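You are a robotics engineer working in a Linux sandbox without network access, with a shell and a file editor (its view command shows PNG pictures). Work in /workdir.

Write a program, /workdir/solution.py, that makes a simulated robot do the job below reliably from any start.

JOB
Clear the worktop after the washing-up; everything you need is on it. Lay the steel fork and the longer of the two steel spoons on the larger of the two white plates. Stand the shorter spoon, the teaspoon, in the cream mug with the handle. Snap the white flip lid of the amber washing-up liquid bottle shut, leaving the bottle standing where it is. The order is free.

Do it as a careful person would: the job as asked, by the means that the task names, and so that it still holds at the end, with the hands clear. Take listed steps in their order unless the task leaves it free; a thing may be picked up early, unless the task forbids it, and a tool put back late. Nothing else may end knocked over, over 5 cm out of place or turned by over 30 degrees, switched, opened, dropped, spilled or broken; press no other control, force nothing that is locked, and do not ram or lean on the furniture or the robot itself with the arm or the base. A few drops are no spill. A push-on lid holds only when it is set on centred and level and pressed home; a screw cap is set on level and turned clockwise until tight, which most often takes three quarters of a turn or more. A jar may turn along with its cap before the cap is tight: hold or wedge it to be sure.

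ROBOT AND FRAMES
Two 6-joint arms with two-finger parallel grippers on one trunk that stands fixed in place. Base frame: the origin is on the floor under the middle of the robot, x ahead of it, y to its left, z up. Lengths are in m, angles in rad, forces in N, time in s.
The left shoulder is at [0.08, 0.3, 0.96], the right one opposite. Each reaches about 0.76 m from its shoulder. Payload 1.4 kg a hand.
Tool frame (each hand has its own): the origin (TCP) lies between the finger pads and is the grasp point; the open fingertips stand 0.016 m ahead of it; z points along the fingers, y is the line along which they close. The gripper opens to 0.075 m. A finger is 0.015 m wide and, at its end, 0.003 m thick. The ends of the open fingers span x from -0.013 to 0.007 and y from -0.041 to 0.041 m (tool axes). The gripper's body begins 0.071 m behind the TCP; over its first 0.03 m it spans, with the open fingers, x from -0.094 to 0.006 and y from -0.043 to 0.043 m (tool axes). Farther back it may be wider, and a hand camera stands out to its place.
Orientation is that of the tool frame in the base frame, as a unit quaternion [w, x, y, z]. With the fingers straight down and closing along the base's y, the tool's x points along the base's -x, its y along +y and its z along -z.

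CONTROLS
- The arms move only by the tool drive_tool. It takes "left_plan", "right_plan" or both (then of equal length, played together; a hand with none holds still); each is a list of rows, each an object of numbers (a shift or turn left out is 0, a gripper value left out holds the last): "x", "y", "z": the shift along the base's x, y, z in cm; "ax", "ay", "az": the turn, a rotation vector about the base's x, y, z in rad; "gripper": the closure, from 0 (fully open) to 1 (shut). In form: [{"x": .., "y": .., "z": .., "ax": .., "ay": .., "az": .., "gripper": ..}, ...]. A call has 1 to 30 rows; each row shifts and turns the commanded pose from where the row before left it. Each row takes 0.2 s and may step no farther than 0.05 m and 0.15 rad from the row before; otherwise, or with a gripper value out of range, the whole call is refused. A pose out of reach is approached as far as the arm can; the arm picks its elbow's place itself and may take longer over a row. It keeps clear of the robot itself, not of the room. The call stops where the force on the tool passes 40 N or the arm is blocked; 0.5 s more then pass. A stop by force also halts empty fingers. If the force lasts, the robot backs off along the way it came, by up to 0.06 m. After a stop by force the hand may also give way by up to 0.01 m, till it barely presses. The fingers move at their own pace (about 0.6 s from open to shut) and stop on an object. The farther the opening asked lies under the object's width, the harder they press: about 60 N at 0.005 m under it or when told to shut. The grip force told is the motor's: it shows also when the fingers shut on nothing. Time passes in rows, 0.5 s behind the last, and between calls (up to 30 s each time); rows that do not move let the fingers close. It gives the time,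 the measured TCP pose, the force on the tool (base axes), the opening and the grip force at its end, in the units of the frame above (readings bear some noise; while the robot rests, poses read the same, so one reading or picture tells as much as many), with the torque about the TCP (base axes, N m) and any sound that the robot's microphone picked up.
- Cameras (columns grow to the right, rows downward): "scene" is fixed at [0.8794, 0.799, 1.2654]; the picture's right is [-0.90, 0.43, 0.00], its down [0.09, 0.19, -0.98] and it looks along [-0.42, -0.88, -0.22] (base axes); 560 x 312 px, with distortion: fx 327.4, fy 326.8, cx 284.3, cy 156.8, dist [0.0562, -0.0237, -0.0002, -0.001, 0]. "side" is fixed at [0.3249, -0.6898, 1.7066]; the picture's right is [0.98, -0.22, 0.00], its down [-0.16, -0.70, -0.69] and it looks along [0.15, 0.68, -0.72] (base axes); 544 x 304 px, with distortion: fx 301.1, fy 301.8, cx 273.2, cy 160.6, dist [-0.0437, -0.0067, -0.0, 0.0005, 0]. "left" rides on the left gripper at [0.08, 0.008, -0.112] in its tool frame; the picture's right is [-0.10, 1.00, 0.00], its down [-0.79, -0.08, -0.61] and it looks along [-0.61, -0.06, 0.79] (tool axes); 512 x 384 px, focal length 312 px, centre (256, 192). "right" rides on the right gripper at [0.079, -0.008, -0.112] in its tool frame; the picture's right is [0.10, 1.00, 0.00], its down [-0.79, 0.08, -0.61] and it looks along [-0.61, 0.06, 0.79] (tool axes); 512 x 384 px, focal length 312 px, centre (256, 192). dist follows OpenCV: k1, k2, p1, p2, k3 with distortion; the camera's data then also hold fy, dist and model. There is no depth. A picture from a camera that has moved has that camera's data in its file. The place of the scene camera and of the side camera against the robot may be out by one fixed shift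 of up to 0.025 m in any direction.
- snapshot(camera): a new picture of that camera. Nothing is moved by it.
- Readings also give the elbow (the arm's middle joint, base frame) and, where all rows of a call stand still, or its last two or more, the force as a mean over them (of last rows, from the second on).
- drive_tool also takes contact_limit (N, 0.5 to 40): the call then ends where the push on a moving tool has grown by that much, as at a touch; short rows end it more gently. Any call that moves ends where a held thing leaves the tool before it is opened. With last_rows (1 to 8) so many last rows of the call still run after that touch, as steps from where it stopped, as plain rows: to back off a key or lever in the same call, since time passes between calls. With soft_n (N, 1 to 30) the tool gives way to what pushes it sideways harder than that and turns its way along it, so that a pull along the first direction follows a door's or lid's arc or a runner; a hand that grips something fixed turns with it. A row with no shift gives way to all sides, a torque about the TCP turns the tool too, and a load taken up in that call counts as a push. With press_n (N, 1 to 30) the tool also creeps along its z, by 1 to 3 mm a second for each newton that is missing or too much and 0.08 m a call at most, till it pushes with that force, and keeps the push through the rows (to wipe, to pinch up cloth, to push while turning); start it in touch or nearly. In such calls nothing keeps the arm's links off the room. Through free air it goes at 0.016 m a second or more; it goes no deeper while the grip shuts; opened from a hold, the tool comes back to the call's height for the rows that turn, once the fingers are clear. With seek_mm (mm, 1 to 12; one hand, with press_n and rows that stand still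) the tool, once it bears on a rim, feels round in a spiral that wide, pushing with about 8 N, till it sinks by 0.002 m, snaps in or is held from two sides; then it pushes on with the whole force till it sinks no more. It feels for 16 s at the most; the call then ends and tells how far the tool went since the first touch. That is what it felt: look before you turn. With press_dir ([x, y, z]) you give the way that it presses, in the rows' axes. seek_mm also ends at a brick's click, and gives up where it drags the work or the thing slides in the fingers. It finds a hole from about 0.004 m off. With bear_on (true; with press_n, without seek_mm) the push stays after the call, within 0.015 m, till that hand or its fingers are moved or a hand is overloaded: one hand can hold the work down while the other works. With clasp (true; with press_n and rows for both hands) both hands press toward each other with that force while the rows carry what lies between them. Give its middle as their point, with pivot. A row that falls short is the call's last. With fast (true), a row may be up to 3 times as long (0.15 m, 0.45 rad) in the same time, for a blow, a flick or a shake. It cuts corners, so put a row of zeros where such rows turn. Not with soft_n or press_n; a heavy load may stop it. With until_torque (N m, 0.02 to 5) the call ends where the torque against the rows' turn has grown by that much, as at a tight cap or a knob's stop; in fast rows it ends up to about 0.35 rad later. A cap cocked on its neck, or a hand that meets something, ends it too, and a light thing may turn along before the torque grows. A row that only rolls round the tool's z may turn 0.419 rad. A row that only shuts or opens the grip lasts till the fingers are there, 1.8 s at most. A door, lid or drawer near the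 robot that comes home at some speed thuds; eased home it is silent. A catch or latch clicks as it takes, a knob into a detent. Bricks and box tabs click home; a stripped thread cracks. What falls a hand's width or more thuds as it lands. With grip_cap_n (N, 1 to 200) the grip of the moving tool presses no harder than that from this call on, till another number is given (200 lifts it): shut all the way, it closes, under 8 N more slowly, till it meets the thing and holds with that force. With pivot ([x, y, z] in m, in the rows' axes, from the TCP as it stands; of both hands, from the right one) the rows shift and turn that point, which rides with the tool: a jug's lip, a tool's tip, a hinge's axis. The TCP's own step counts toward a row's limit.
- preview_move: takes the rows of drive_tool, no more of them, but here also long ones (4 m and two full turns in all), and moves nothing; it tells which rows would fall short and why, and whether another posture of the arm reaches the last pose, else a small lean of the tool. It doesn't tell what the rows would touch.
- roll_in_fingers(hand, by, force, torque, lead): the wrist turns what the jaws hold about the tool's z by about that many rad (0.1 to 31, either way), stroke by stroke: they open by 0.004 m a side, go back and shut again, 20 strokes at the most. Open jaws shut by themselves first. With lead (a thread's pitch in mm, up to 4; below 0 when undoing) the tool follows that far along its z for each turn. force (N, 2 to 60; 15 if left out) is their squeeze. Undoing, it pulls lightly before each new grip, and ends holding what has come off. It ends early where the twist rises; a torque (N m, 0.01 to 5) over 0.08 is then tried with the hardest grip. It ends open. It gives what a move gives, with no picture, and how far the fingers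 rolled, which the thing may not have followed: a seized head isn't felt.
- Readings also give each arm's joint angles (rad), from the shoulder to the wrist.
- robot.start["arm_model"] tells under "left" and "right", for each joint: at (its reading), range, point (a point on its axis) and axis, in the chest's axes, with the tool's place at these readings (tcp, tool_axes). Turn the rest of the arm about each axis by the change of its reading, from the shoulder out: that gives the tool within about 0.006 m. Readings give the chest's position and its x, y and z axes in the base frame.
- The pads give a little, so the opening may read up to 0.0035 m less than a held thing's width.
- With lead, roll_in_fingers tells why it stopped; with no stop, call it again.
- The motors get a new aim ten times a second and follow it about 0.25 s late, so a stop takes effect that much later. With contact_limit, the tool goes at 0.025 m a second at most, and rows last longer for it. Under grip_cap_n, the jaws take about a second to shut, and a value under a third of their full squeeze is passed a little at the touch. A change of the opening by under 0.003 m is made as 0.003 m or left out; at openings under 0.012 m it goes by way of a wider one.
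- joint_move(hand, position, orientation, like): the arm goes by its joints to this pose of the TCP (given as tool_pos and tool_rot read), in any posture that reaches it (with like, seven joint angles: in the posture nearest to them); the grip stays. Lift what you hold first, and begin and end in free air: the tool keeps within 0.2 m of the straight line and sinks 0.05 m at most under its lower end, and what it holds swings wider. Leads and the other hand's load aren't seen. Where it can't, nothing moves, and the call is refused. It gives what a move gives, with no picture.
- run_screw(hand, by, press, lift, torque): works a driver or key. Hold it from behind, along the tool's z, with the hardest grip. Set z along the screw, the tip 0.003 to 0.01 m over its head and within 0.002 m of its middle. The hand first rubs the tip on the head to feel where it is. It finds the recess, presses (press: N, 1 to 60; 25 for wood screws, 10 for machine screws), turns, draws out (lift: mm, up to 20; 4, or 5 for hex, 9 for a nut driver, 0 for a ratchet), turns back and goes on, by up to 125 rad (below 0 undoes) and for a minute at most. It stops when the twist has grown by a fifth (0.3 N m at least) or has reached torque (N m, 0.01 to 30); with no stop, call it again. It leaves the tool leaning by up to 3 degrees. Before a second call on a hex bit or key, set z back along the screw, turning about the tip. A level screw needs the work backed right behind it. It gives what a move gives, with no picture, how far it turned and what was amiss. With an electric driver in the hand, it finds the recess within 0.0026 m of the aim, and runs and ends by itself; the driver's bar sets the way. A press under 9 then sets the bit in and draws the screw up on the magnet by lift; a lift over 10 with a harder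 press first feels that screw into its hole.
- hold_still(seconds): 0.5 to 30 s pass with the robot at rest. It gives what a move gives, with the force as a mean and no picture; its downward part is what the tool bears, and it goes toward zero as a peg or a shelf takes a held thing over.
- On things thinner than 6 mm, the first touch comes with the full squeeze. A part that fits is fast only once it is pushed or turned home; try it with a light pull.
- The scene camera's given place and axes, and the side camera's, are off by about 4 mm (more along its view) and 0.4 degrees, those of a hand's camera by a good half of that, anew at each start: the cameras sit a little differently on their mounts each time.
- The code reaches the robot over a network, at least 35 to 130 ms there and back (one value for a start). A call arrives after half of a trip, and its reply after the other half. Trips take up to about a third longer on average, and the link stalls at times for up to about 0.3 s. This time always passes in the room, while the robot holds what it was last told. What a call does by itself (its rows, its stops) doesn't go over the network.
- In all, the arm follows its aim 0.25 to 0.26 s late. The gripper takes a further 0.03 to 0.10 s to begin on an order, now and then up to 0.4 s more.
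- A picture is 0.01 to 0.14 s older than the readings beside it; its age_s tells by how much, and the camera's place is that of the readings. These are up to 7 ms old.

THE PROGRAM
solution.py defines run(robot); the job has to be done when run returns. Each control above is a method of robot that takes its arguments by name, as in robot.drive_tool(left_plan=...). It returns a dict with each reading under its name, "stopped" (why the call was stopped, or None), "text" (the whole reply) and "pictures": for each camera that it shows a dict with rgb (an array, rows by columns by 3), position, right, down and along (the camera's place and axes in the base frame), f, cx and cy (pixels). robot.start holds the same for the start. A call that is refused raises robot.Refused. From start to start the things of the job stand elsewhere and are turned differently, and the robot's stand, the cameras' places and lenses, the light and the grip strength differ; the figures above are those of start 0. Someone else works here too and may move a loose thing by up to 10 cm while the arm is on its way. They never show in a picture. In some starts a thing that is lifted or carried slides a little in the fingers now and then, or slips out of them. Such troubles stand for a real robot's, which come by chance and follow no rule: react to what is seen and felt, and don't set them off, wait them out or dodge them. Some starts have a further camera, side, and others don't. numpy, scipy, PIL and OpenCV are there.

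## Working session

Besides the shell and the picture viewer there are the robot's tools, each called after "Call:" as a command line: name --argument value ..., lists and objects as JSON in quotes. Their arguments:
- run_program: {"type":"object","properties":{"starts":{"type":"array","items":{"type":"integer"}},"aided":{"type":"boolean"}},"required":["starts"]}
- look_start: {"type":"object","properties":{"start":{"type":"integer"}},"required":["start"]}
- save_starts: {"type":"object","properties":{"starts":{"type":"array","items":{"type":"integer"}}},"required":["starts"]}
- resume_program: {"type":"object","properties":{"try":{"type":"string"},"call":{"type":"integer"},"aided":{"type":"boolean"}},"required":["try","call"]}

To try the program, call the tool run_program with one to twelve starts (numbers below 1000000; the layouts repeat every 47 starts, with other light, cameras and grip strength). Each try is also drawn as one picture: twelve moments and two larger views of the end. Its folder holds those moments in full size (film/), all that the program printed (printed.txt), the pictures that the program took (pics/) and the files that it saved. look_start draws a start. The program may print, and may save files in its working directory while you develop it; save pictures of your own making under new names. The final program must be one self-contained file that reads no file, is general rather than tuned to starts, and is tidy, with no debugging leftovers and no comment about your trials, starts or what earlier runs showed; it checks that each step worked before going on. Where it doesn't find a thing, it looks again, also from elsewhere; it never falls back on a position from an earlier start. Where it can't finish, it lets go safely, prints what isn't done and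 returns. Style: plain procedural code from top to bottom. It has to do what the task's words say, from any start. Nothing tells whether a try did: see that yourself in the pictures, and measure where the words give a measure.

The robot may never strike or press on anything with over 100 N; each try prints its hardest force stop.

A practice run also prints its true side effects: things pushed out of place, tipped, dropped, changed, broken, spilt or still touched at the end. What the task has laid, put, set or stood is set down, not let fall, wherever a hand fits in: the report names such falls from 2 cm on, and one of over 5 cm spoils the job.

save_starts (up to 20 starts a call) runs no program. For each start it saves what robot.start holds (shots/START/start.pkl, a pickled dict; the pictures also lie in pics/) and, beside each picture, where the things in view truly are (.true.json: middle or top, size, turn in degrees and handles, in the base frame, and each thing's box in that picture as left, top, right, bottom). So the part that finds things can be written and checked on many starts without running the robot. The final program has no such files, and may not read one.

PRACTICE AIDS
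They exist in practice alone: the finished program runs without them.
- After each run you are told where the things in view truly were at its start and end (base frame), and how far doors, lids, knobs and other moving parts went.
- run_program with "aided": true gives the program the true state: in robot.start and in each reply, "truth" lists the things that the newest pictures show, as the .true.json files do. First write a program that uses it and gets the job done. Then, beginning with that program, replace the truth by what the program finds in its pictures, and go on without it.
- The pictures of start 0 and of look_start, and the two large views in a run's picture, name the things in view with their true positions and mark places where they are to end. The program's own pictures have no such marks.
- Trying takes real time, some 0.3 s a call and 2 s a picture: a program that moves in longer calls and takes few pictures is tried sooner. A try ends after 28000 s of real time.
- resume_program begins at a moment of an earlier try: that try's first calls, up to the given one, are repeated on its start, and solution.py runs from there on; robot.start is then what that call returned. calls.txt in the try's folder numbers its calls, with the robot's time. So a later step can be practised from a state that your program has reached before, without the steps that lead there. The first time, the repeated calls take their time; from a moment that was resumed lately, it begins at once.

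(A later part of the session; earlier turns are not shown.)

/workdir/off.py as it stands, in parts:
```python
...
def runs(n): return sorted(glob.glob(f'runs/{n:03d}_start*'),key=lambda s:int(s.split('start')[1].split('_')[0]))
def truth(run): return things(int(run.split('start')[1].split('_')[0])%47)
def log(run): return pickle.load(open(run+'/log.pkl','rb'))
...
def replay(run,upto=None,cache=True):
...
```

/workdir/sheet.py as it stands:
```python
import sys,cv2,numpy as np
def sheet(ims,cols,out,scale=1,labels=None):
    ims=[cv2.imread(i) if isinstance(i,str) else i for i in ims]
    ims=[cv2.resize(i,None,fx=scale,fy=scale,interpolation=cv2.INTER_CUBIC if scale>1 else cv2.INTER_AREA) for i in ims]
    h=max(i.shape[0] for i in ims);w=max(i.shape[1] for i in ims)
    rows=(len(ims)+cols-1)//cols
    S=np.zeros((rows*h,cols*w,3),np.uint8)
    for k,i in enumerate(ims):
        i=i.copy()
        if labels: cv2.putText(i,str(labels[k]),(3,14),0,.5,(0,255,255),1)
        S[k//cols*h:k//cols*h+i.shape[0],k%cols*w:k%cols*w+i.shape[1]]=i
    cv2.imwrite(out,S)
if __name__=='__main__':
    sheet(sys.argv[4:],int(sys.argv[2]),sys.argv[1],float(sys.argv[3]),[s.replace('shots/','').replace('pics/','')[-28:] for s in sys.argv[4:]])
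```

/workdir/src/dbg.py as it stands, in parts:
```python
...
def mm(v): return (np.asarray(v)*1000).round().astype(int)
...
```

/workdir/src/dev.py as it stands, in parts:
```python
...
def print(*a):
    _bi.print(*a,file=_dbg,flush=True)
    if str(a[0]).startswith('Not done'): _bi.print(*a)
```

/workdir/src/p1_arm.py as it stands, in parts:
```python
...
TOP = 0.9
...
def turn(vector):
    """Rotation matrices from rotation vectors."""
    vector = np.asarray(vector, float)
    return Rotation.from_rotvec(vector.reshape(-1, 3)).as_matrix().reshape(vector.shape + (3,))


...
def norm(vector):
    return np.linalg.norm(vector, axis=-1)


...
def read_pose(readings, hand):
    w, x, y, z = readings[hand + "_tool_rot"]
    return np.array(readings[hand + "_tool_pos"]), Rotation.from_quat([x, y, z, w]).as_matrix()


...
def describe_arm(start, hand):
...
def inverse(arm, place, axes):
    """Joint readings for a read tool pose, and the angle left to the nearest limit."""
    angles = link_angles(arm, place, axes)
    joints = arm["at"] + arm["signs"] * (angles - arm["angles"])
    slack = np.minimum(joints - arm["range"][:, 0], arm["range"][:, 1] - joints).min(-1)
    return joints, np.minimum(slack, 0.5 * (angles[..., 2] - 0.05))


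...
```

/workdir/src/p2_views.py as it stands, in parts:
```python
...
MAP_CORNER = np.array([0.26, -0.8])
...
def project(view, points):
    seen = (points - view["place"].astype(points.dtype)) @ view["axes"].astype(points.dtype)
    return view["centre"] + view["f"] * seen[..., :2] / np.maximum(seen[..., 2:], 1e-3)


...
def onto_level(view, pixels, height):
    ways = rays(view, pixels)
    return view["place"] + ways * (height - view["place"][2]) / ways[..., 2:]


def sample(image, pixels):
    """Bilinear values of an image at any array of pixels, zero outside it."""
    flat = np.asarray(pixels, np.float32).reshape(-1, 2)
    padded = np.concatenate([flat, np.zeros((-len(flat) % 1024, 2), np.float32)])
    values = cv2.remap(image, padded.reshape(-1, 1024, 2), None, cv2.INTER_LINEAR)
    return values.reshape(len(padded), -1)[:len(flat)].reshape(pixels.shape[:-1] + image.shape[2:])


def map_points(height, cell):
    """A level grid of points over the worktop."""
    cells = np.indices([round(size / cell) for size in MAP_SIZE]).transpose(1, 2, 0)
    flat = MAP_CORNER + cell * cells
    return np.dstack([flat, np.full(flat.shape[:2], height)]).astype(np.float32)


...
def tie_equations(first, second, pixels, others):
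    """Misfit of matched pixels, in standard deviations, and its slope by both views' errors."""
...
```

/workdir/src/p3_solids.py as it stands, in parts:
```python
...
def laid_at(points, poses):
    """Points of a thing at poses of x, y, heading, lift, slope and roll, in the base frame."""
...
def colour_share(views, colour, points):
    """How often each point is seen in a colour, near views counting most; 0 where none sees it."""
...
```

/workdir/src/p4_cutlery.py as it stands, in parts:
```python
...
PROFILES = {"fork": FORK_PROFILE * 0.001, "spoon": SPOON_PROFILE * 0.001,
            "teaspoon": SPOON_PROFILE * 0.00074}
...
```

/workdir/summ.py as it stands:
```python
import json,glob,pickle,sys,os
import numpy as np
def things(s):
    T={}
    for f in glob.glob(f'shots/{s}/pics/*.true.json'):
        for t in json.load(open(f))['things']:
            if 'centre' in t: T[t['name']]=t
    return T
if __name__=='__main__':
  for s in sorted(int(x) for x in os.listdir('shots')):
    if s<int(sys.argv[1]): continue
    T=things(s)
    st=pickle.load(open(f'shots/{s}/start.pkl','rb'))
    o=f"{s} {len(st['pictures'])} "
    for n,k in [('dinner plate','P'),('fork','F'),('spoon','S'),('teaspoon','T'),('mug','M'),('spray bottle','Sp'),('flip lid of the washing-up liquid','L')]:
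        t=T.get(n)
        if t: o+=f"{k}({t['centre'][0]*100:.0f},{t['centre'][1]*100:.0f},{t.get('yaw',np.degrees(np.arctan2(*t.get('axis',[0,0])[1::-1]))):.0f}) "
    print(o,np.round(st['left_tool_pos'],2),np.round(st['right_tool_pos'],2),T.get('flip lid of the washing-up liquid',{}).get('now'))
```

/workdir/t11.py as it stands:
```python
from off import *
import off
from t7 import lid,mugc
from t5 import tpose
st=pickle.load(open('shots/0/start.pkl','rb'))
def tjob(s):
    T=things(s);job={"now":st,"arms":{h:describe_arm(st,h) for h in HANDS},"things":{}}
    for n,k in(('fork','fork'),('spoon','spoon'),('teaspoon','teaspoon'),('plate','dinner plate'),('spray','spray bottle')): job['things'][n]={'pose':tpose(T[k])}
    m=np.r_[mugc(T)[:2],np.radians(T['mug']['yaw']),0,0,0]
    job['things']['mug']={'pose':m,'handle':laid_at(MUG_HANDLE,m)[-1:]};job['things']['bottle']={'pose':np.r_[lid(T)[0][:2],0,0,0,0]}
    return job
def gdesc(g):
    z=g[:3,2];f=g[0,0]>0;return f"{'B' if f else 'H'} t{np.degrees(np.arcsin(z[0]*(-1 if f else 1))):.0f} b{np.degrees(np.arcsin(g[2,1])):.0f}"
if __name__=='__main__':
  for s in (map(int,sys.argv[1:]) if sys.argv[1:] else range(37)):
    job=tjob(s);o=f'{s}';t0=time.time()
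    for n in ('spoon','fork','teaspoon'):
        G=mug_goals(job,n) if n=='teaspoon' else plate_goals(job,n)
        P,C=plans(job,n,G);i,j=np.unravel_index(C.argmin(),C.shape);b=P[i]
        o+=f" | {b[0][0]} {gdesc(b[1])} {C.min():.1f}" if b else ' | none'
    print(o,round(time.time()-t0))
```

```bash
cd /workdir && cut -c1-200 runs/011_start2/dbg.txt | grep -v '^lid  press\|press' | head -150
```

```text
note plate [0.441 0.002 0.    0.    0.    0.   ] 0.67 v0+12 truth [0.439, 0.001, 0.912] -180.0 0
note mug [ 0.486 -0.47   0.     0.     0.     0.   ] 0.5 v0+12 truth [0.485, -0.49, 0.947] -101.0 0
note bottle [ 0.667 -0.018  1.561  0.     0.     0.   ] 0.53 v0+12 truth [0.665, -0.023, 0.997] -95.0 0
note spray [ 0.45   0.45  -1.571  0.     0.     0.   ] 0.88 v0+12 truth [0.45, 0.453, 1.035] -90.0 0
note fork [ 0.44   0.251 -1.495 -0.     0.     0.028] 0.86 v0+12 truth [0.441, 0.251, 0.911] -86.0 0
note teaspoon [ 0.401 -0.2    3.115 -0.     0.    -0.032] 0.78 v0+12 truth [0.401, -0.2, 0.907] 178.0 0
note spoon [ 0.337  0.296 -1.562  0.     0.     0.   ] 0.75 v0+12 truth [0.337, 0.297, 0.909] -91.0 0
  confirm bottle v15 [  -4   -3 -200] seen 0.96 score 0.59
  confirm bottle v15 [0 0 0] seen 1.0 score 0.55
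  confirm bottle v15 [0 0 0] seen 0.93 score 0.55
  confirm bottle v15 [ 1 -2 33] seen 0.87 score 0.6
lid [174.  70.] 0.32 16
   truth lid 175.0 70.0 cap err [-1 -1]
cap shift [-0.001  0.002 -0.004] 0.6 away -0.86
   (0.024, 0.048) c51 pad [24 -2 49] aim [27 -3 45] pitch -2.5 F [7. 4. 3.] 70.0 [ 681  -24 1096]
   (0.024, 0.035) c53 pad [25 -3 35] aim [26 -4 31] pitch -1.5 F [3. 2. 2.] 70.1 [ 681  -24 1096]
   (0.016, 0.03) c57 pad [15 -3 31] aim [11 -4 18] pitch -1.5 F [11.  4.  4.] 48.0 [ 684  -25 1096]
  !!call 58 None click
   (0.008, 0.026) c62 pad [ 8  0 26] aim [ 6  0 41] pitch -1.7 F [-1. -1. -2.] -0.0 [ 681  -24 1096]
   (0.0, 0.021) c65 pad [ 0  0 22] aim [-4  1 31] pitch -2.0 F [6. 1. 2.] -0.0 [ 681  -24 1096]
   back c115 pad [-76 -38  45] aim [-81 -40  49] pitch 19.9 F [6. 4. 2.] -0.0 [ 681  -24 1096]
  confirm bottle v20 [  1   0 -33] seen 0.87 score 0.66
  confirm bottle v20 [0 0 0] seen 1.0 score 0.55
  confirm bottle v20 [0 0 0] seen 0.93 score 0.55
  confirm bottle v20 [0 0 0] seen 1.0 score 0.55
lid [300.   5.] 0.63 21
   truth lid 175.0 -0.0 cap err [-1 -1]
cap shift [-0.001  0.002 -0.005] 0.58 away -0.86
   (0.024, 0.048) c136 pad [24 -3 48] aim [26 -3 41] pitch -1.9 F [-1. -0. -0.] -0.0 [ 681  -24 1096]
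   (0.024, 0.035) c138 pad [24 -2 33] aim [26 -2 28] pitch -1.4 F [8. 4. 3.] -0.0 [ 681  -24 1096]
   (0.016, 0.03) c141 pad [16 -3 31] aim [12 -2 41] pitch -1.8 F [6. 2. 1.] -0.0 [ 681  -24 1096]
   (0.008, 0.026) c143 pad [ 7 -1 26] aim [ 4  0 36] pitch -1.9 F [6. 3. 2.] -0.0 [ 681  -24 1096]
   (0.0, 0.021) c145 pad [ 1  1 22] aim [-3  1 31] pitch -1.6 F [ 6.  2. -0.] -0.0 [ 681  -24 1096]
   back c195 pad [-77 -38  41] aim [-81 -40  50] pitch 20.6 F [ 2. -0. -2.] -0.0 [ 681  -25 1096]
  confirm bottle v25 [-2  0 67] seen 0.87 score 0.57
  confirm bottle v25 [  1   0 -33] seen 1.0 score 0.56
  confirm bottle v25 [0 0 0] seen 0.93 score 0.55
  confirm bottle v25 [  0   0 -33] seen 1.0 score 0.55
lid [300.   5.] 0.63 26
   truth lid 175.0 -0.0 cap err [-2  1]
cap shift [-0.001  0.001 -0.004] 0.55 away -0.86
   (0.024, 0.048) c216 pad [24 -2 50] aim [27 -2 45] pitch -2.1 F [-4. -1. -0.] -0.0 [ 681  -25 1096]
   (0.024, 0.035) c218 pad [24 -2 37] aim [27 -3 31] pitch -2.3 F [5. 2. 3.] -0.0 [ 681  -25 1096]
   (0.016, 0.03) c221 pad [16 -2 27] aim [13 -2 41] pitch -1.5 F [ 2.  0. -1.] -0.0 [ 681  -25 1096]
   (0.008, 0.026) c224 pad [ 7 -1 27] aim [ 4  1 36] pitch -1.9 F [6. 2. 2.] -0.0 [ 681  -25 1096]
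   (0.0, 0.021) c226 pad [ 1  0 20] aim [-4  3 30] pitch -1.6 F [7. 2. 2.] -0.0 [ 681  -25 1096]
   back c276 pad [-77 -39  42] aim [-81 -39  49] pitch 20.6 F [7. 4. 4.] -0.0 [ 681  -24 1096]
  confirm bottle v30 [-1  0 33] seen 1.0 score 0.57
  confirm bottle v30 [ 0  0 33] seen 1.0 score 0.55
  confirm bottle v30 [  0   0 -33] seen 0.93 score 0.55
  confirm bottle v30 [ 0  0 33] seen 1.0 score 0.56
lid [0. 5.] 0.58 31
   truth lid 175.0 -0.0 cap err [-3 -1]
cap shift [-0.001  0.002 -0.004] 0.56 away -0.86
   (0.024, 0.048) c296 pad [21 -3 47] aim [24 -3 43] pitch -1.3 F [-11.  -5.  -4.] -0.0 [ 681  -24 1096]
   (0.024, 0.035) c299 pad [25 -2 34] aim [26 -2 27] pitch -2.0 F [-4. -0. -1.] -0.0 [ 681  -24 1096]
   (0.016, 0.03) c302 pad [15 -3 31] aim [12 -2 42] pitch -1.8 F [8. 4. 2.] -0.0 [ 681  -24 1096]
   (0.008, 0.026) c304 pad [10 -2 26] aim [ 5  0 36] pitch -1.5 F [6. 3. 1.] -0.0 [ 681  -24 1096]
   (0.0, 0.021) c306 pad [ 0  0 20] aim [-5  2 31] pitch -1.5 F [6. 2. 1.] -0.0 [ 681  -24 1096]
   back c356 pad [-78 -39  38] aim [-81 -39  48] pitch 20.9 F [ 0.  0. -2.] -0.0 [ 681  -24 1096]
  confirm bottle v35 [  1   0 -33] seen 0.87 score 0.61
  confirm bottle v35 [  0   0 -33] seen 1.0 score 0.55
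  confirm bottle v35 [0 0 0] seen 0.93 score 0.55
  confirm bottle v35 [0 0 0] seen 1.0 score 0.56
lid [300.   5.] 0.59 36
   truth lid 175.0 -0.0 cap err [-2 -1]
== fork left B t20 b-9 s-14 plate
  hover c371 tipz 71 err [-2  0  1] [-0.4  0.  -0.3] F [-5.  2. -3.] w 0.0 34.3
  confirm fork v36 [  0  -2 -10] seen 0.71 score 0.67
  confirm fork v37 [ 0  0 10] seen 0.79 score 0.67
  near c377 tipz 18 err [1 0 0] [-0.1 -0.1 -0.3] F [ 0. -1.  1.] w 0.0263 0.1
  down c378 tipz 3 err [1 1 3] [-0.  -0.1 -0.5] F [-1. -2.  6.] w 0.0263 0.4
  lifted c381 tipz 38 err [-2  0 -7] [-0.2  1.3 -0.2] F [-1. -0. -3.] w 0.007 50.7
    inhand [-2  2 10] 0 1.0
  over c386 tipz 43 err [ 0  0 -2] [0.2 0.1 0.1] F [2. 0. 0.] w 0.0072 50.8
    inhand [-2  0  6] 8 0.0
  confirm plate v38 [ 0 -2  0] seen 0.3 score 0.66
  low c393 tipz 27 err [-1 -1  6] [ 0.  -0.4 -0.1] F [-3.  4. -4.] w 0.007 49.7
    inhand [-3 -1  8] 8 3.0
  confirm plate v39 [ 0 -1  0] seen 0.28 score 0.65
  end c396 tipz 25 err [ 0 -2 10] [-0.3 -0.4 -0.1] F [ 3. -2.  2.] w 0.007 49.7
note fork [ 0.451 -0.02   3.424  0.013 -0.075 -0.064] 0.57 v40+3 truth [0.452, -0.021, 0.922] -163.0 5
== spoon left B t20 b-4 s-11 plate
  hover c408 tipz 71 err [ 0 -2  1] [-0.2 -0.5 -0.6] F [-3.  1. -1.] w 0.0 38.0
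  confirm spoon v43 [-1 -1  0] seen 0.79 score 0.61
  confirm spoon v44 [  0   1 -10] seen 0.82 score 0.64
  near c414 tipz 19 err [0 0 0] [ 0.1 -0.   0.1] F [-2. -1.  1.] w 0.0263 0.0
  down c415 tipz 2 err [2 1 2] [-0.6 -0.1 -0.5] F [ 3. -2.  8.] w 0.0263 0.4
  lifted c418 tipz 40 err [-1 -1 -5] [-0.6  1.  -0.4] F [-0.  1. -3.] w 0.0077 50.4
    inhand [-2  3  8] 9 1.0
  over c423 tipz 43 err [-1  0 -2] [ 0.1  0.1 -0.1] F [-3.  3. -2.] w 0.0077 50.1
    inhand [-1  0  8] 9 0.0
  confirm plate v45 [2 2 0] seen 0.31 score 0.61
  low c429 tipz 22 err [ 0  1 -1] [0.2 0.1 0.2] F [ 1. -1. -2.] w 0.0077 50.5
    inhand [-1  0  8] 10 2.0
  confirm plate v46 [0 0 0] seen 0.28 score 0.62
  end c432 tipz 19 err [1 0 3] [ 0.1 -0.2  0. ] F [ 6. -4.  1.] w 0.0077 50.1
note spoon [ 0.435  0.031  3.392  0.016 -0.03   0.   ] 0.52 v47+3 truth [0.441, 0.029, 0.921] -162.0 6
== teaspoon right B t10 b0 s-28 mug
  confirm mug v50 [ 0 -2  0] seen 1.0 score 0.55
  hover c447 tipz 76 err [0 0 2] [ 0.4 -0.4  0.4] F [-1. -2.  0.] w 0.0 39.0
  confirm teaspoon v51 [  2  -2 -10] seen 0.68 score 0.72
  confirm teaspoon v52 [ 0  0 10] seen 0.75 score 0.73
  near c455 tipz 18 err [ 0 -1 -2] [-0.1  0.4  0. ] F [-4. -1. -1.] w 0.0261 0.0
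  down c456 tipz -1 err [ 2  0 -1] [ 0.  -0.3 -0.2] F [-1. -0.  2.] w 0.0261 0.0
  lifted c459 tipz 39 err [ 0 -1 -6] [-0.2  0.7  0.1] F [-2. -1. -2.] w 0.0068 50.2
    inhand [ 4 -2  7] 1 1.0
  over c462 tipz 207 err [ 1  0 -1] [0.1 0.  0. ] F [3. 0. 0.] w 0.0068 49.7
    inhand [ 3  0 11] 75 75.0
  confirm mug v53 [0 1 0] seen 0.0 score 0.0
  low c467 tipz 116 err [0 0 0] [-0.1  0.2 -0. ] F [ 0. -1.  2.] w 0.0068 49.9
    inhand [ 2  2 11] 75 75.0
  confirm mug v54 [1 1 0] seen 0.56 score 0.3
  end c470 tipz 108 err [ 0  0 -2] [-0.1  0.4 -0.1] F [-2.  0.  2.] w 0.0068 50.0
in mug 0.41 [ 0.517 -0.51   1.017] 58
   truth teaspoon [0.496, -0.485, 0.967] 132.0 62 [0.901, 1.033]
Not done: the lid is shut
Done: the fork is on the plate
Done: the spoon is on the plate
Done: the teaspoon is in the mug
```

```bash
cd /workdir && for s in 4 27 23; do echo "##### $s"; cut -c1-170 runs/011_start$s/dbg.txt | sed -n '/^==/,$p' | grep -v 'inhand\|^  hover\|^  near\|^  down\|^  over' | head -90; done
```

```text
##### 4
== spoon left B t20 b-9 s-11 plate
  confirm spoon v29 [  4  -2 -31] seen 0.71 score 0.67
  confirm spoon v30 [-1  1 10] seen 0.82 score 0.63
  !!call 128 stopped in row 6 (left hand): the held thing left the tool; the commanded pose is now the measured one None
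  MISSED c128 tipz 43 err [ 0  0 43] [-0.1 -0.8 -0.1] F [1. 0. 1.] w 0.0 38.8
note spoon [ 0.535  0.334 -1.583 -0.     0.     0.3  ] 0.84 v31+3 truth [0.534, 0.334, 0.909] -91.0 17
== spoon left B t20 b-9 s-11 plate
  confirm spoon v34 [ -1   1 -10] seen 0.82 score 0.6
  confirm spoon v35 [  0   0 -10] seen 0.82 score 0.66
  lifted c151 tipz 45 err [-3  0  0] [-0.3  0.4 -0.3] F [-5.  0. -3.] w 0.0075 50.0
  confirm plate v36 [ 2 -2  0] seen 0.33 score 0.54
  low c161 tipz 22 err [-1  1  0] [ 0.3  0.1 -0. ] F [-3.  4. -1.] w 0.0075 50.3
  confirm plate v37 [0 0 0] seen 0.28 score 0.55
  end c164 tipz 21 err [ 2 -1  5] [ 0.1 -0.7 -0.2] F [ 6. -2.  6.] w 0.0075 49.9
note spoon [ 0.541  0.09   3.9    0.014 -0.06   0.   ] 0.62 v38+3 truth [0.543, 0.088, 0.921] -135.0 5
== teaspoon right B t30 b9 s-12 None
  confirm teaspoon v41 [-1  0 22] seen 0.82 score 0.62
  confirm teaspoon v42 [ 1 -1 10] seen 0.97 score 0.62
  lifted c189 tipz 48 err [ 0 -1  3] [ 0.2 -0.1  0.1] F [-8. -3. -3.] w 0.0054 50.5
  low c198 tipz 6 err [ 1 -1  0] [-0.1 -0.   0. ] F [1. 1. 1.] w 0.0054 49.2
  end c200 tipz 2 err [ 0 -1  2] [-0.  -0.1  0. ] F [2. 1. 3.] w 0.0054 50.0
note teaspoon [ 0.468 -0.239  1.573 -0.     0.    -0.088] 0.86 v43+3 truth [0.467, -0.241, 0.907] 91.0 0
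== teaspoon right B t-10 b0 s-17 mug
  confirm mug v46 [ 0 -2  0] seen 1.0 score 0.61
  confirm teaspoon v47 [-1 -1  0] seen 0.79 score 0.58
  confirm teaspoon v48 [ 0  0 11] seen 0.82 score 0.66
  lifted c226 tipz 44 err [-1 -1 -1] [-0.2  0.1 -0. ] F [-5.  0. -2.] w 0.006 50.1
  confirm mug v49 [0 0 0] seen 0.0 score 0.0
  low c237 tipz 100 err [-1 -1  0] [ 0.1 -0.  -0.2] F [-2. -1. -3.] w 0.006 49.7
  confirm mug v50 [1 0 0] seen 0.55 score 0.33
  end c240 tipz 98 err [-1  0  4] [ 0.1 -0.2 -0.1] F [ 4. -0. -0.] w 0.006 49.8
in mug 0.32 [ 0.626 -0.36   1.017] 54
   truth teaspoon [0.611, -0.337, 0.969] 131.0 65 [0.902, 1.036]
Done: the lid is shut
Not done: the fork is on the plate
Done: the spoon is on the plate
Done: the teaspoon is in the mug
##### 27
== fork left H t20 b0 s-14 plate
  confirm fork v21 [1 0 0] seen 0.89 score 0.6
  confirm fork v22 [0 0 0] seen 0.57 score 0.89
  lifted c96 tipz 36 err [-2  1 -9] [0.  1.5 0. ] F [ 0. -2. -3.] w 0.0069 52.1
  confirm plate v23 [ 0 -1  0] seen 0.33 score 0.59
  low c104 tipz 22 err [-1  0  1] [-0.1 -0.3 -0.1] F [-1.  1.  2.] w 0.0069 51.8
  confirm plate v24 [ 0 -1  0] seen 0.29 score 0.62
  end c107 tipz 15 err [-1  0  0] [ 0.2  0.1 -0.2] F [-2.  2.  0.] w 0.0069 52.0
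note fork [ 0.478  0.056 -0.792  0.013 -0.075 -0.124] 0.48 v25+3 truth [0.482, 0.053, 0.923] -45.0 6
== teaspoon right B t-20 b0 s-19 mug
  confirm mug v28 [2 1 0] seen 1.0 score 0.6
  confirm teaspoon v29 [ 1  0 20] seen 0.79 score 0.6
  confirm teaspoon v30 [ -1   1 -20] seen 0.82 score 0.65
  lifted c132 tipz 39 err [-1  1 -6] [0.7 0.8 0.1] F [-0. -1. -2.] w 0.0062 52.5
  confirm mug v31 [1 0 0] seen 0.0 score 0.0
  low c143 tipz 93 err [0 0 0] [-0.1  0.1  0.1] F [ 1. -0. -3.] w 0.0062 52.5
  confirm mug v32 [1 0 0] seen 0.52 score 0.3
  end c146 tipz 92 err [0 0 6] [-0.1 -0.2  0.1] F [4. 0. 0.] w 0.0062 51.5
in mug 0.63 [ 0.573 -0.305  1.018] 36
   truth teaspoon [0.548, -0.302, 0.969] 168.0 64 [0.903, 1.035]
Done: the lid is shut
Done: the fork is on the plate
Not done: the spoon is on the plate
Done: the teaspoon is in the mug
##### 23
== fork left H t40 b0 s-15 plate
  confirm fork v33 [ 6  2 10] seen 0.93 score 0.54
  confirm fork v34 [  0   0 -10] seen 0.75 score 0.58
  lifted c120 tipz 48 err [-2  0  3] [-0.1 -0.2  0.1] F [-9. -2. -2.] w 0.0065 59.5
  confirm plate v35 [5 0 0] seen 0.39 score 0.23
  low c130 tipz 20 err [ 2 -1 -1] [-0.1  0.1 -0. ] F [ 3. -2.  1.] w 0.0065 59.3
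  confirm plate v36 [0 0 0] seen 0.33 score 0.24
  end c133 tipz 19 err [ 2 -1  4] [-0.  -0.2 -0. ] F [ 4. -2.  5.] w 0.0065 59.1
note fork [ 0.529  0.159 -0.014  0.014 -0.075 -0.12 ] 0.65 v37+3 truth [0.528, 0.158, 0.923] -1.0 8
== spoon left B t20 b0 s-11 plate
  confirm spoon v40 [  4   3 -22] seen 0.82 score 0.55
  confirm spoon v41 [  0   0 -10] seen 0.82 score 0.54
  lifted c157 tipz 41 err [-1 -1 -4] [-0.1  0.5 -0.1] F [-2.  0. -2.] w 0.0074 59.5
  confirm plate v42 [-1 -1  0] seen 0.31 score 0.59
  low c166 tipz 21 err [ 0  0 -1] [-0.1 -0.4 -0. ] F [ 0.  1. -2.] w 0.0074 58.8
  confirm plate v43 [0 0 0] seen 0.28 score 0.39
  end c169 tipz 20 err [1 0 4] [-0.1 -0.4 -0. ] F [ 5. -1.  2.] w 0.0074 59.2
note spoon [ 0.533  0.202  3.134  0.015 -0.03  -0.208] 0.57 v44+3 truth [0.538, 0.2, 0.921] -179.0 12
== teaspoon left H t20 b0 s-15 None
  confirm teaspoon v47 [ 4 -4 32] seen 1.0 score 0.19
note teaspoon [ 0.394  0.639  1.509 -0.     0.     0.544] 0.35 v48+3 truth [0.614, -0.054, 0.908] -178.0 1
note teaspoon [ 0.392  0.648 -1.718  0.002  0.045 -0.988] 0.25 v48+4 truth [0.614, -0.054, 0.908] -178.0 1
note teaspoon [ 0.402  0.66   4.517  0.     0.    -0.6  ] 0.18 v48+5 truth [0.614, -0.054, 0.908] -178.0 1
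note teaspoon [0.398 0.635 1.61  0.    0.    0.6  ] 0.62 v53+12 truth [0.614, -0.054, 0.908] -178.0 1
== teaspoon left H t20 b0 s-15 None
  confirm teaspoon v65 [ 2 -2 11] seen 0.96 score 0.27
  confirm teaspoon v66 [  7 -16 -21] seen 0.96 score 0.31
  MISSED c234 tipz 6 err [1 4 6] [ 1.3 -1.1  0.3] F [-2. -2.  1.] w 0.0 43.9
note teaspoon [ 0.394  0.634  1.511 -0.     0.     0.512] 0.34 v67+3 truth [0.614, -0.054, 0.908] -178.0 1
note teaspoon [ 0.393  0.635  1.508 -0.    -0.015  0.484] 0.33 v67+4 truth [0.614, -0.054, 0.908] -178.0 1
note teaspoon [0.387 0.627 1.541 0.001 0.015 0.748] 0.19 v67+5 truth [0.614, -0.054, 0.908] -178.0 1
note teaspoon [ 0.395  0.647  4.618  0.002  0.06  -1.076] 0.58 v72+12 truth [0.614, -0.054, 0.908] -178.0 1
== teaspoon left B t10 b-9 s-28 mug
  confirm mug v84 [ 4 -5  0] seen 1.0 score 0.19
note mug [ 0.55  -0.217  0.     0.     0.     0.   ] 0.34 v85+3 truth [0.542, -0.204, 0.947] 115.0 0
  confirm teaspoon v88 [ 0  0 20] seen 0.0 score 0.0
  MISSED c289 tipz 142 err [  66 -283  141] [  8.5  -4.8 -48.4] F [6. 1. 3.] w 0.0264 0.0
note teaspoon [0.407 0.562 1.642 0.002 0.03  0.9  ] 0.33 v89+3 truth [0.614, -0.054, 0.908] -178.0 1
note teaspoon [0.407 0.622 1.66  0.    0.015 0.688] 0.41 v89+4 truth [0.614, -0.054, 0.908] -178.0 1
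== teaspoon left B t-10 b0 s-32 mug
  confirm mug v93 [0 1 0] seen 0.0 score 0.0
note mug [ 0.492 -0.197  0.     0.     0.     0.   ] 0.14 v94+3 truth [0.542, -0.204, 0.947] 115.0 0
note mug [ 0.549 -0.216  0.     0.     0.     0.   ] 0.18 v94+4 truth [0.542, -0.204, 0.947] 115.0 0
note mug [ 0.549 -0.216  0.     0.     0.     0.   ] 0.16 v94+5 truth [0.542, -0.204, 0.947] 115.0 0
note mug [ 0.55 -0.22  0.    0.    0.    0.  ] 0.62 v99+12 truth [0.542, -0.204, 0.947] 115.0 0
== teaspoon left B t-10 b-4 s-32 mug
  confirm mug v111 [-2 -1  0] seen 0.0 score 0.0
note mug [ 0.34 -0.28  0.    0.    0.    0.  ] 0.0 v112+3 truth [0.542, -0.204, 0.947] 115.0 0
note mug [ 0.34 -0.28  0.    0.    0.    0.  ] 0.0 v112+4 truth [0.542, -0.204, 0.947] 115.0 0
note mug [ 0.34 -0.28  0.    0.    0.    0.  ] 0.0 v112+5 truth [0.542, -0.204, 0.947] 115.0 0
note mug [ 0.55  -0.221  0.     0.     0.     0.   ] 0.61 v117+12 truth [0.542, -0.204, 0.947] 115.0 0
== teaspoon left B t-10 b-4 s-32 mug
  confirm mug v129 [-1  0  0] seen 0.0 score 0.0
note mug [ 0.34 -0.28  0.    0.    0.    0.  ] 0.0 v130+3 truth [0.542, -0.204, 0.947] 115.0 0
note mug [ 0.34 -0.28  0.    0.    0.    0.  ] 0.0 v130+4 truth [0.542, -0.204, 0.947] 115.0 0
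note mug [ 0.34 -0.28  0.    0.    0.    0.  ] 0.0 v130+5 truth [0.542, -0.204, 0.947] 115.0 0
note mug [ 0.55  -0.221  0.     0.     0.     0.   ] 0.57 v135+12 truth [0.542, -0.204, 0.947] 115.0 0
== teaspoon left B t-10 b-4 s-32 mug
  confirm mug v147 [-1  0  0] seen 0.0 score 0.0
note mug [ 0.34 -0.28  0.    0.    0.    0.  ] 0.0 v148+3 truth [0.542, -0.204, 0.947] 115.0 0
note mug [ 0.34 -0.28  0.    0.    0.    0.  ] 0.0 v148+4 truth [0.542, -0.204, 0.947] 115.0 0
note mug [ 0.34 -0.28  0.    0.    0.    0.  ] 0.0 v148+5 truth [0.542, -0.204, 0.947] 115.0 0
note mug [ 0.55  -0.221  0.     0.     0.     0.   ] 0.53 v153+12 truth [0.542, -0.204, 0.947] 115.0 0
== teaspoon left B t-10 b-4 s-32 mug
  confirm mug v165 [-2  0  0] seen 0.0 score 0.0
note mug [ 0.34 -0.28  0.    0.    0.    0.  ] 0.0 v166+3 truth [0.542, -0.204, 0.947] 115.0 0
note mug [ 0.34 -0.28  0.    0.    0.    0.  ] 0.0 v166+4 truth [0.542, -0.204, 0.947] 115.0 0
note mug [ 0.34 -0.28  0.    0.    0.    0.  ] 0.0 v166+5 truth [0.542, -0.204, 0.947] 115.0 0
Done: the lid is shut
Done: the fork is on the plate
Done: the spoon is on the plate
Not done: the teaspoon is in the mug
```

```bash
cd /workdir && cat off.py t5.py dry.py view.py
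```

```text
import pickle,glob,os,sys,cv2,time,numpy as np
from sheet import sheet
from summ import things
np.set_printoptions(suppress=True,linewidth=200,precision=3)
for _f in sorted(glob.glob('/workdir/src/p*.py'))+['/workdir/src/dbg.py']: exec(compile(open(_f).read(),_f,'exec'))
def runs(n): return sorted(glob.glob(f'runs/{n:03d}_start*'),key=lambda s:int(s.split('start')[1].split('_')[0]))
def truth(run): return things(int(run.split('start')[1].split('_')[0])%47)
def log(run): return pickle.load(open(run+'/log.pkl','rb'))
class Fake:
    def snapshot(s,camera): return s.o
def replay(run,upto=None,cache=True):
    f=f'{run}/job{upto}.pkl'
    if cache and os.path.exists(f): return pickle.load(open(f,'rb'))
    L=log(run);r=Fake();r.start=L[0][2]
    job={"robot": r, "now": r.start, "views": [], "ties": [], "things":{}, "arms": {h: describe_arm(r.start, h) for h in HANDS}}
    for i,(n,k,o) in enumerate(L):
        if n=='snapshot':
            if k['camera'] in HANDS:
                r.o=o;look(job,k['camera'])['call']=i
                if upto and len(job['views'])>=upto: break
        elif 'left_tool_pos' in o: job['now']={a:b for a,b in o.items() if a!='pictures'}
    job['robot']=None
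    for v in job['views']: del v['speckle']
    if cache: pickle.dump(job,open(f,'wb'))
    return job
from off import *
import off
def tpose(t): return np.array([*t['centre'][:2],np.radians(t["yaw"]),0,0,0])
if __name__=='__main__':
  for run in runs(int(sys.argv[1])):
    job=replay(run);T=truth(run);V=job['views'][:14 if sys.argv[1]=='6' else 12];o=run[14:];t0=time.time()
    job['things']={'plate':{'pose':find_solid(V,'plate',*ANYWHERE)[0]}}
    for n in ('spoon','fork','teaspoon'):
        p,s=find_piece(job,V,n,*ANYWHERE);tp=tpose(T[n]);P,S=off.DBG;job['things'][n]={'pose':p}
        S=S*(norm(P[:,:2]-tp[:2])>.05)
        o+=f" | {((p-tp)[:2]*1000).round()} {np.degrees(wrap(p[2]-tp[2])):.0f} r{np.degrees(p[5]):.0f} {s:.2f} ({S.max():.2f} {P[S.argmax(),:2].round(2)})"
    print(o,round(time.time()-t0))
# dry.py [-r] layouts: control flow + planning with perfect kinematics and stubbed vision; -r = random extra shifts of the pieces
import off
from off import *
from t11 import tjob
import builtins
def dry(s,seed=None,verbose=False):
    W=tjob(s)['things'];T=things(s);from t7 import lid
    start=pickle.load(open(f'shots/{s}/start.pkl','rb'));out=[];edge=W['spray']['pose'][0]-.13;J={}
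    if seed is not None:
        rng=np.random.default_rng(seed*100+s)
        for n in PROFILES:
            for _ in range(200):
                p=W[n]['pose']+np.r_[rng.uniform(-.07,.07,2),rng.uniform(-3.2,3.2),0,0,0];pts=laid_at(surround(n,.005),p)
                if pts[:,0].min()>edge and (pts[:,0]<edge+np.where(pts[:,1]<W['spray']['pose'][1]-.45,.22,.27)).all() and crowding({'things':W},n,piece_frame(p[None]),(n,))[0]<1: W[n]['pose']=p;break
    P0={n:W[n]['pose'][:3].round(2).tolist() for n in PROFILES}
    class R:
        Refused=KeyError;held=None;lid=70;truth={};log=[0]
        def __init__(r): r.start=start;r.s={k:v for k,v in start.items()}
        def drive_tool(r,**k):
            (key,rows),=[(a,b) for a,b in k.items() if 'plan' in a];h=key[:-5];p,a=read_pose(r.s,h);r.s=dict(r.s,stopped=None,heard=None);arm=J['arms'][h] if J else None
            for w in rows:
                d=np.array([w.get(c,0) for c in 'xyz'])/100;t=np.array([w.get(c,0) for c in('ax','ay','az')]);assert norm(d)<=.05 and norm(t)<=.15
                p=p+d;a=turn(t)@a
                if arm and inverse(arm,p,a)[1]<-.01: out.append('LIMIT')
                if 'gripper' in w:
                    assert 0<=w['gripper']<=1
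                    wd=(1-w['gripper'])*.075
                    if wd>.005 and r.held:
                        f=frame(p,a)@r.held[1];n=r.held[0];r.held=None
                        if abs(f[2,0])>.7: W.pop(n)
                        else: W[n]['pose']=resting({'things':W},n,flat_poses(f[None,:2,3],[heading(f[:3,0])]))[0]
                    if wd==0 and not r.held and r.s[h+'_width']>0:
                        for n in PROFILES.keys()&W.keys():
                            q=carried(np.linalg.inv(piece_frame(W[n]['pose']))@frame(p,a),FINGERTIP[None])[0]
                            if abs(q[0])<.06 and abs(q[1])<.012 and q[2]<.004: r.held=n,np.linalg.inv(backed(frame(p,a),.006))@piece_frame(W[n]['pose'])
                    r.s[h+'_width']=.007 if r.held and wd==0 else wd
            cap=np.r_[W['bottle']['pose'][:2],TOP+CAP_TOP]
            if r.lid and norm(carried(frame(p,a),PAD[None])[0]-cap-.004*UP)<.012 and carried(frame(p,a),PAD[None])[0,2]<cap[2]+.009: r.lid=0;r.s['heard']='click'
            r.s[h+'_tool_pos']=p;r.s[h+'_tool_rot']=Rotation.from_matrix(a).as_quat()[[3,0,1,2]];return r.s
    r=R()
    def look(job,hand):
        J.update(job);arm=job['arms'][hand];t=tool_now(job,hand)
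        v={'hand':hand,'rgb':np.zeros((384,512,3),np.uint8),'f':312.,'centre':np.float32([256,192]),'place':carried(t,arm['camera'][None])[0],'axes':t[:3,:3]@arm['camera_axes']};job['views'].append(v);return v
    def note(job,n,views,*a):
        if n in W: job['things'][n]=dict(W[n],views=[]);return True
    g=map_points(TOP,.025).reshape(-1,3);g=g[(g[:,0]>edge+.015)&(g[:,0]<edge+np.where(g[:,1]<W['spray']['pose'][1]-.55,.2,.24))]
    def travel(job,hand,tool,load=None):
        ok=TR(job,hand,tool,load)
        if not ok: out.append('NOWAY:'+sys._getframe(1).f_code.co_name)
        return ok
    def pr(*a):
        if verbose: builtins.print(*a)
        if a[0]=='==': out.append(f'{a[1][:2]} {a[2][0]} {a[3]} {str(a[4])[0]};')
        if str(a[0]).startswith('Not'): out.append(' '.join(a).upper())
    vars(off).update(look=look,note=note,confirm=lambda *a:True,find_piece=lambda *a:(0,1),find_solid=lambda v,n,*a:(W[n]['pose'],1),print=pr,travel=travel,
        on_worktop=lambda job,p:((p[...,0]>edge+.015)&(p[...,0]<edge+.225)&(ground(job,p)==0)).all(-1),
        find_leaning_handle=lambda v,m:(np.r_[m[0]+.045,m[1],1.02],float('teaspoon' not in W)),cap_shift=lambda *a:(np.zeros(3),1),read_lid=lambda *a:(lid(T)[1],np.radians(r.lid),1))
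    off.run(r);o=' '.join(dict.fromkeys(out) if 'LIMIT' in out else out);return o+(str(P0) if 'NOT' in o and seed is not None else '')
TR=off.travel
if __name__=='__main__':
    A=sys.argv[1:];seed=int(A.pop(0)[2:]) if A and A[0].startswith('-r') else None
    for s in (map(int,A) if A else range(37)):
        o=dry(s,seed,len(A)==1)
        if A or any(w in o for w in('NO','LIMIT')): print(s,o,flush=True)
from off import *
# view.py cols scale run:k,k,k run:k,k
ims=[];labs=[]
for a in sys.argv[3:]:
    r,ks=a.split(':');V=replay(glob.glob('runs/'+r.replace('_','_start'))[0])['views']
    for k in ks.split(','): ims.append(V[int(k)]['rgb'][::-1,::-1,::-1]);labs.append(r+' '+k)
sheet(ims,int(sys.argv[1]),'v/a.png',float(sys.argv[2]),labs)
```

```bash
cd /workdir && ls runs && cat > t23.py <<'E'
from off import *
def spots_of(job,n):
    views,spots=job['views'],[]
    for a,b,p,o in job['ties']:
        if a<n:
            s=norm(tie_equations(views[a],views[b],p,o)[0])<3;spots.extend(onto_level(views[a],p[s],TOP))
    return np.array(spots)
def mosaic(V,cell=.002):
    pts=map_points(TOP,cell);tot=0;w=1e-9
    for v in V:
        px=project(v,pts);k=(sample(v['free'],px)==255)*((v['place'][2]-TOP)/norm(pts-v['place']))**12
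        tot=tot+k[...,None]*sample(v['rgb'],px);w=w+k
    return np.uint8(tot/w[...,None])[...,::-1].copy()
if __name__=='__main__':
  ims=[]
  for r in sys.argv[1:]:
    run='runs/'+r.replace('_','_start');job=replay(run,12);im=mosaic(job['views'][:12])
    for s in spots_of(job,12): cv2.circle(im,tuple(((s[:2]-MAP_CORNER)/.002).astype(int)[::-1].tolist()),1,(0,0,255),-1)
    ims.append(im[::-1,::-1])
  sheet(ims,1,'v/a.png',1.2,sys.argv[1:])
E
python t23.py 011_4 011_27 011_23
```

```text
003_start0
004_start0
005_start5
005_start8
006_start0
006_start10
006_start16
006_start19
006_start2
006_start23
006_start25
006_start27
006_start3
006_start31
006_start35
006_start6
007_start0
007_start1
007_start31
008_start2
008_start27
008_start3
008_start36
009_start2
009_start4
010_start2
010_start23
010_start27
010_start4
011_start2
011_start23
011_start27
011_start4
```

View /workdir/v/a.png

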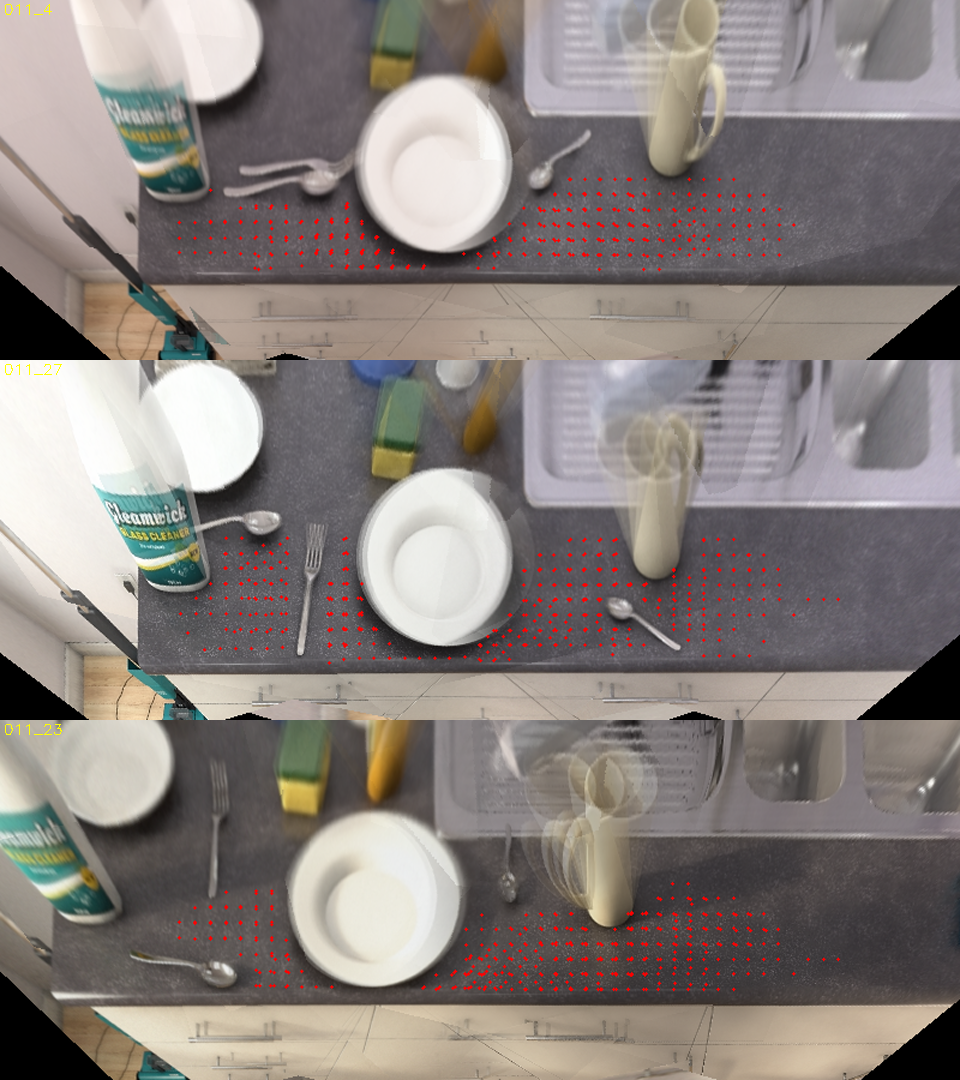

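```bash
cd /workdir && cat > t24.py <<'E'
from t23 import *
ims=[];labs=[]
R=runs(6)+runs(11)
for run in R:
    n=14 if '006' in run else 12
    job=replay(run) if n==14 else replay(run,12);V=job['views'][:n]
    pts=map_points(TOP,.005);b=colour_share(V,'bare',pts)
    m=ndimage.binary_opening(b>.4,iterations=2);lab,k=ndimage.label(m)
    big=lab==np.bincount(lab[lab>0]).argmax()
    im=np.uint8(np.dstack([b,b,b])*200);im[big,1]=255
    T=truth(run)
    for nme in PROFILES:
        t=T[nme];p=np.array([*t['centre'][:2],np.radians(t["yaw"]),0,0,0]);e=((laid_at(PROFILES[nme][[0,-1]]*[1,0,1],p)[:,:2]-MAP_CORNER)/.005).astype(int)[:,::-1]
        cv2.line(im,tuple(e[0].tolist()),tuple(e[1].tolist()),(0,0,255),1)
    ims.append(im[::-1,::-1]);labs.append(run[5:].replace('start',''))
sheet(ims,3,'v/a.png',1.15,labs)
E
python t24.py
```

```text
(no output)
```

View /workdir/v/a.png

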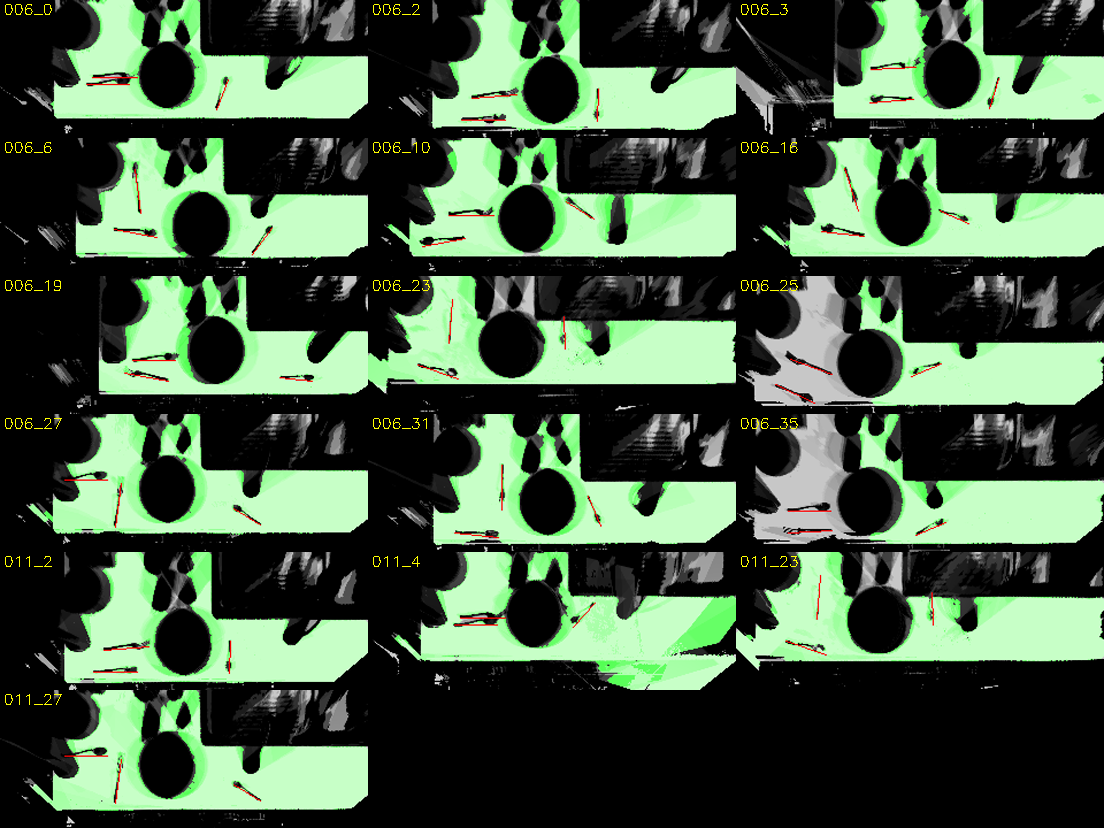

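```bash
cd /workdir && cat > t25.py <<'E'
from off import *
L=log('runs/011_start23');arm=describe_arm(L[0][2],'left');print(np.degrees(arm['range']).round())
p,a=read_pose(L[0][2],'left')
for i,(n,k,o) in enumerate(L[:330]):
    if 'left_plan' in k:
        for w in k['left_plan']:
            p=p+np.array([w.get(c,0) for c in 'xyz'])/100;a=turn([w.get(c,0) for c in('ax','ay','az')])@a
        q,b=read_pose(o,'left')
        if 278<i<300 or norm(p-q)>.03 and i<278: print(i,len(k['left_plan']),mm(p),mm(q-p),np.degrees(inverse(arm,p,a)[0]).round(),np.degrees(np.array(o['left_joint angles'])).round(),o['text'].split('\n')[0][:260])
E
python t25.py
```

```text
[[-148.  173.]
 [ -88.  118.]
 [   2.  175.]
 [ -88.   88.]
 [   2.  178.]
 [-118.  118.]]
280 8 [ 399   13 1148] [5 0 7] [41. 18. 52. 67. 92.  3.] [40. 25.  0. 39. 75. 91.  3.] time_s: 489.9
282 7 [ 260   43 1183] [ 8  1 11] [53. -4. 68. 73. 93.  4.] [51.  0.  0. 59. 79. 92.  3.] time_s: 492.3
284 2 [ 260   43 1183] [ 7  1 11] [53. -4. 68. 73. 93.  4.] [51.  0.  0. 59. 79. 92.  3.] time_s: 493.7
285 27 [378 672 990] [  82 -284  132] [-53.  50.  30.  83.  89.  35.] [-15.  25.   0.  42.  85.  90.  23.] time_s: 497.3
286 2 [378 672 990] [  82 -284  131] [-53.  50.  30.  83.  89.  35.] [-15.  25.   0.  42.  85.  90.  23.] time_s: 498.7
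288 2 [378 672 990] [  84 -284  132] [-53.  50.  30.  83.  89.  35.] [-15.  25.   0.  41.  85.  90.  23.] time_s: 500.8
289 6 [388 680 937] [  73 -286  123] [-52.  48.  46.  69.  89.  35.] [-16.  20.   0.  63.  72.  89.  23.] time_s: 502.6
290 2 [388 680 937] [  73 -286  123] [-52.  48.  46.  69.  89.  35.] [-16.  20.   0.  63.  72.  89.  23.] time_s: 503.5
291 6 [378 672 990] [  79 -283  132] [-53.  50.  30.  83.  89.  35.] [-15.  24.   0.  42.  85.  89.  23.] time_s: 505.4
292 2 [378 672 990] [  80 -283  133] [-53.  50.  30.  83.  89.  35.] [-15.  24.   0.  42.  85.  89.  23.] time_s: 506.6
293 10 [ 319  489 1108] [ 139 -105   14] [-36.   1.  75.  77.  91.   1.] [-14.  24.   0.  42.  85.  90.  23.] time_s: 507.5
295 4 [ 334  464 1071] [130 -90  39] [-30.   6.  77.  78.  91.   1.] [-13.  26.   0.  43.  85.  88.  22.] time_s: 508.9
297 5 [ 282  435 1108] [123 -93  28] [-31. -11.  86.  78.  91.   1.] [-9.  7.  0. 62. 81. 92. 25.] time_s: 511.0
299 5 [ 229  406 1109] [122 -94  30] [-32. -30. 100.  75.  90.   0.] [ -1. -12.   0.  83.  72.  99.  29.] time_s: 514.4
```

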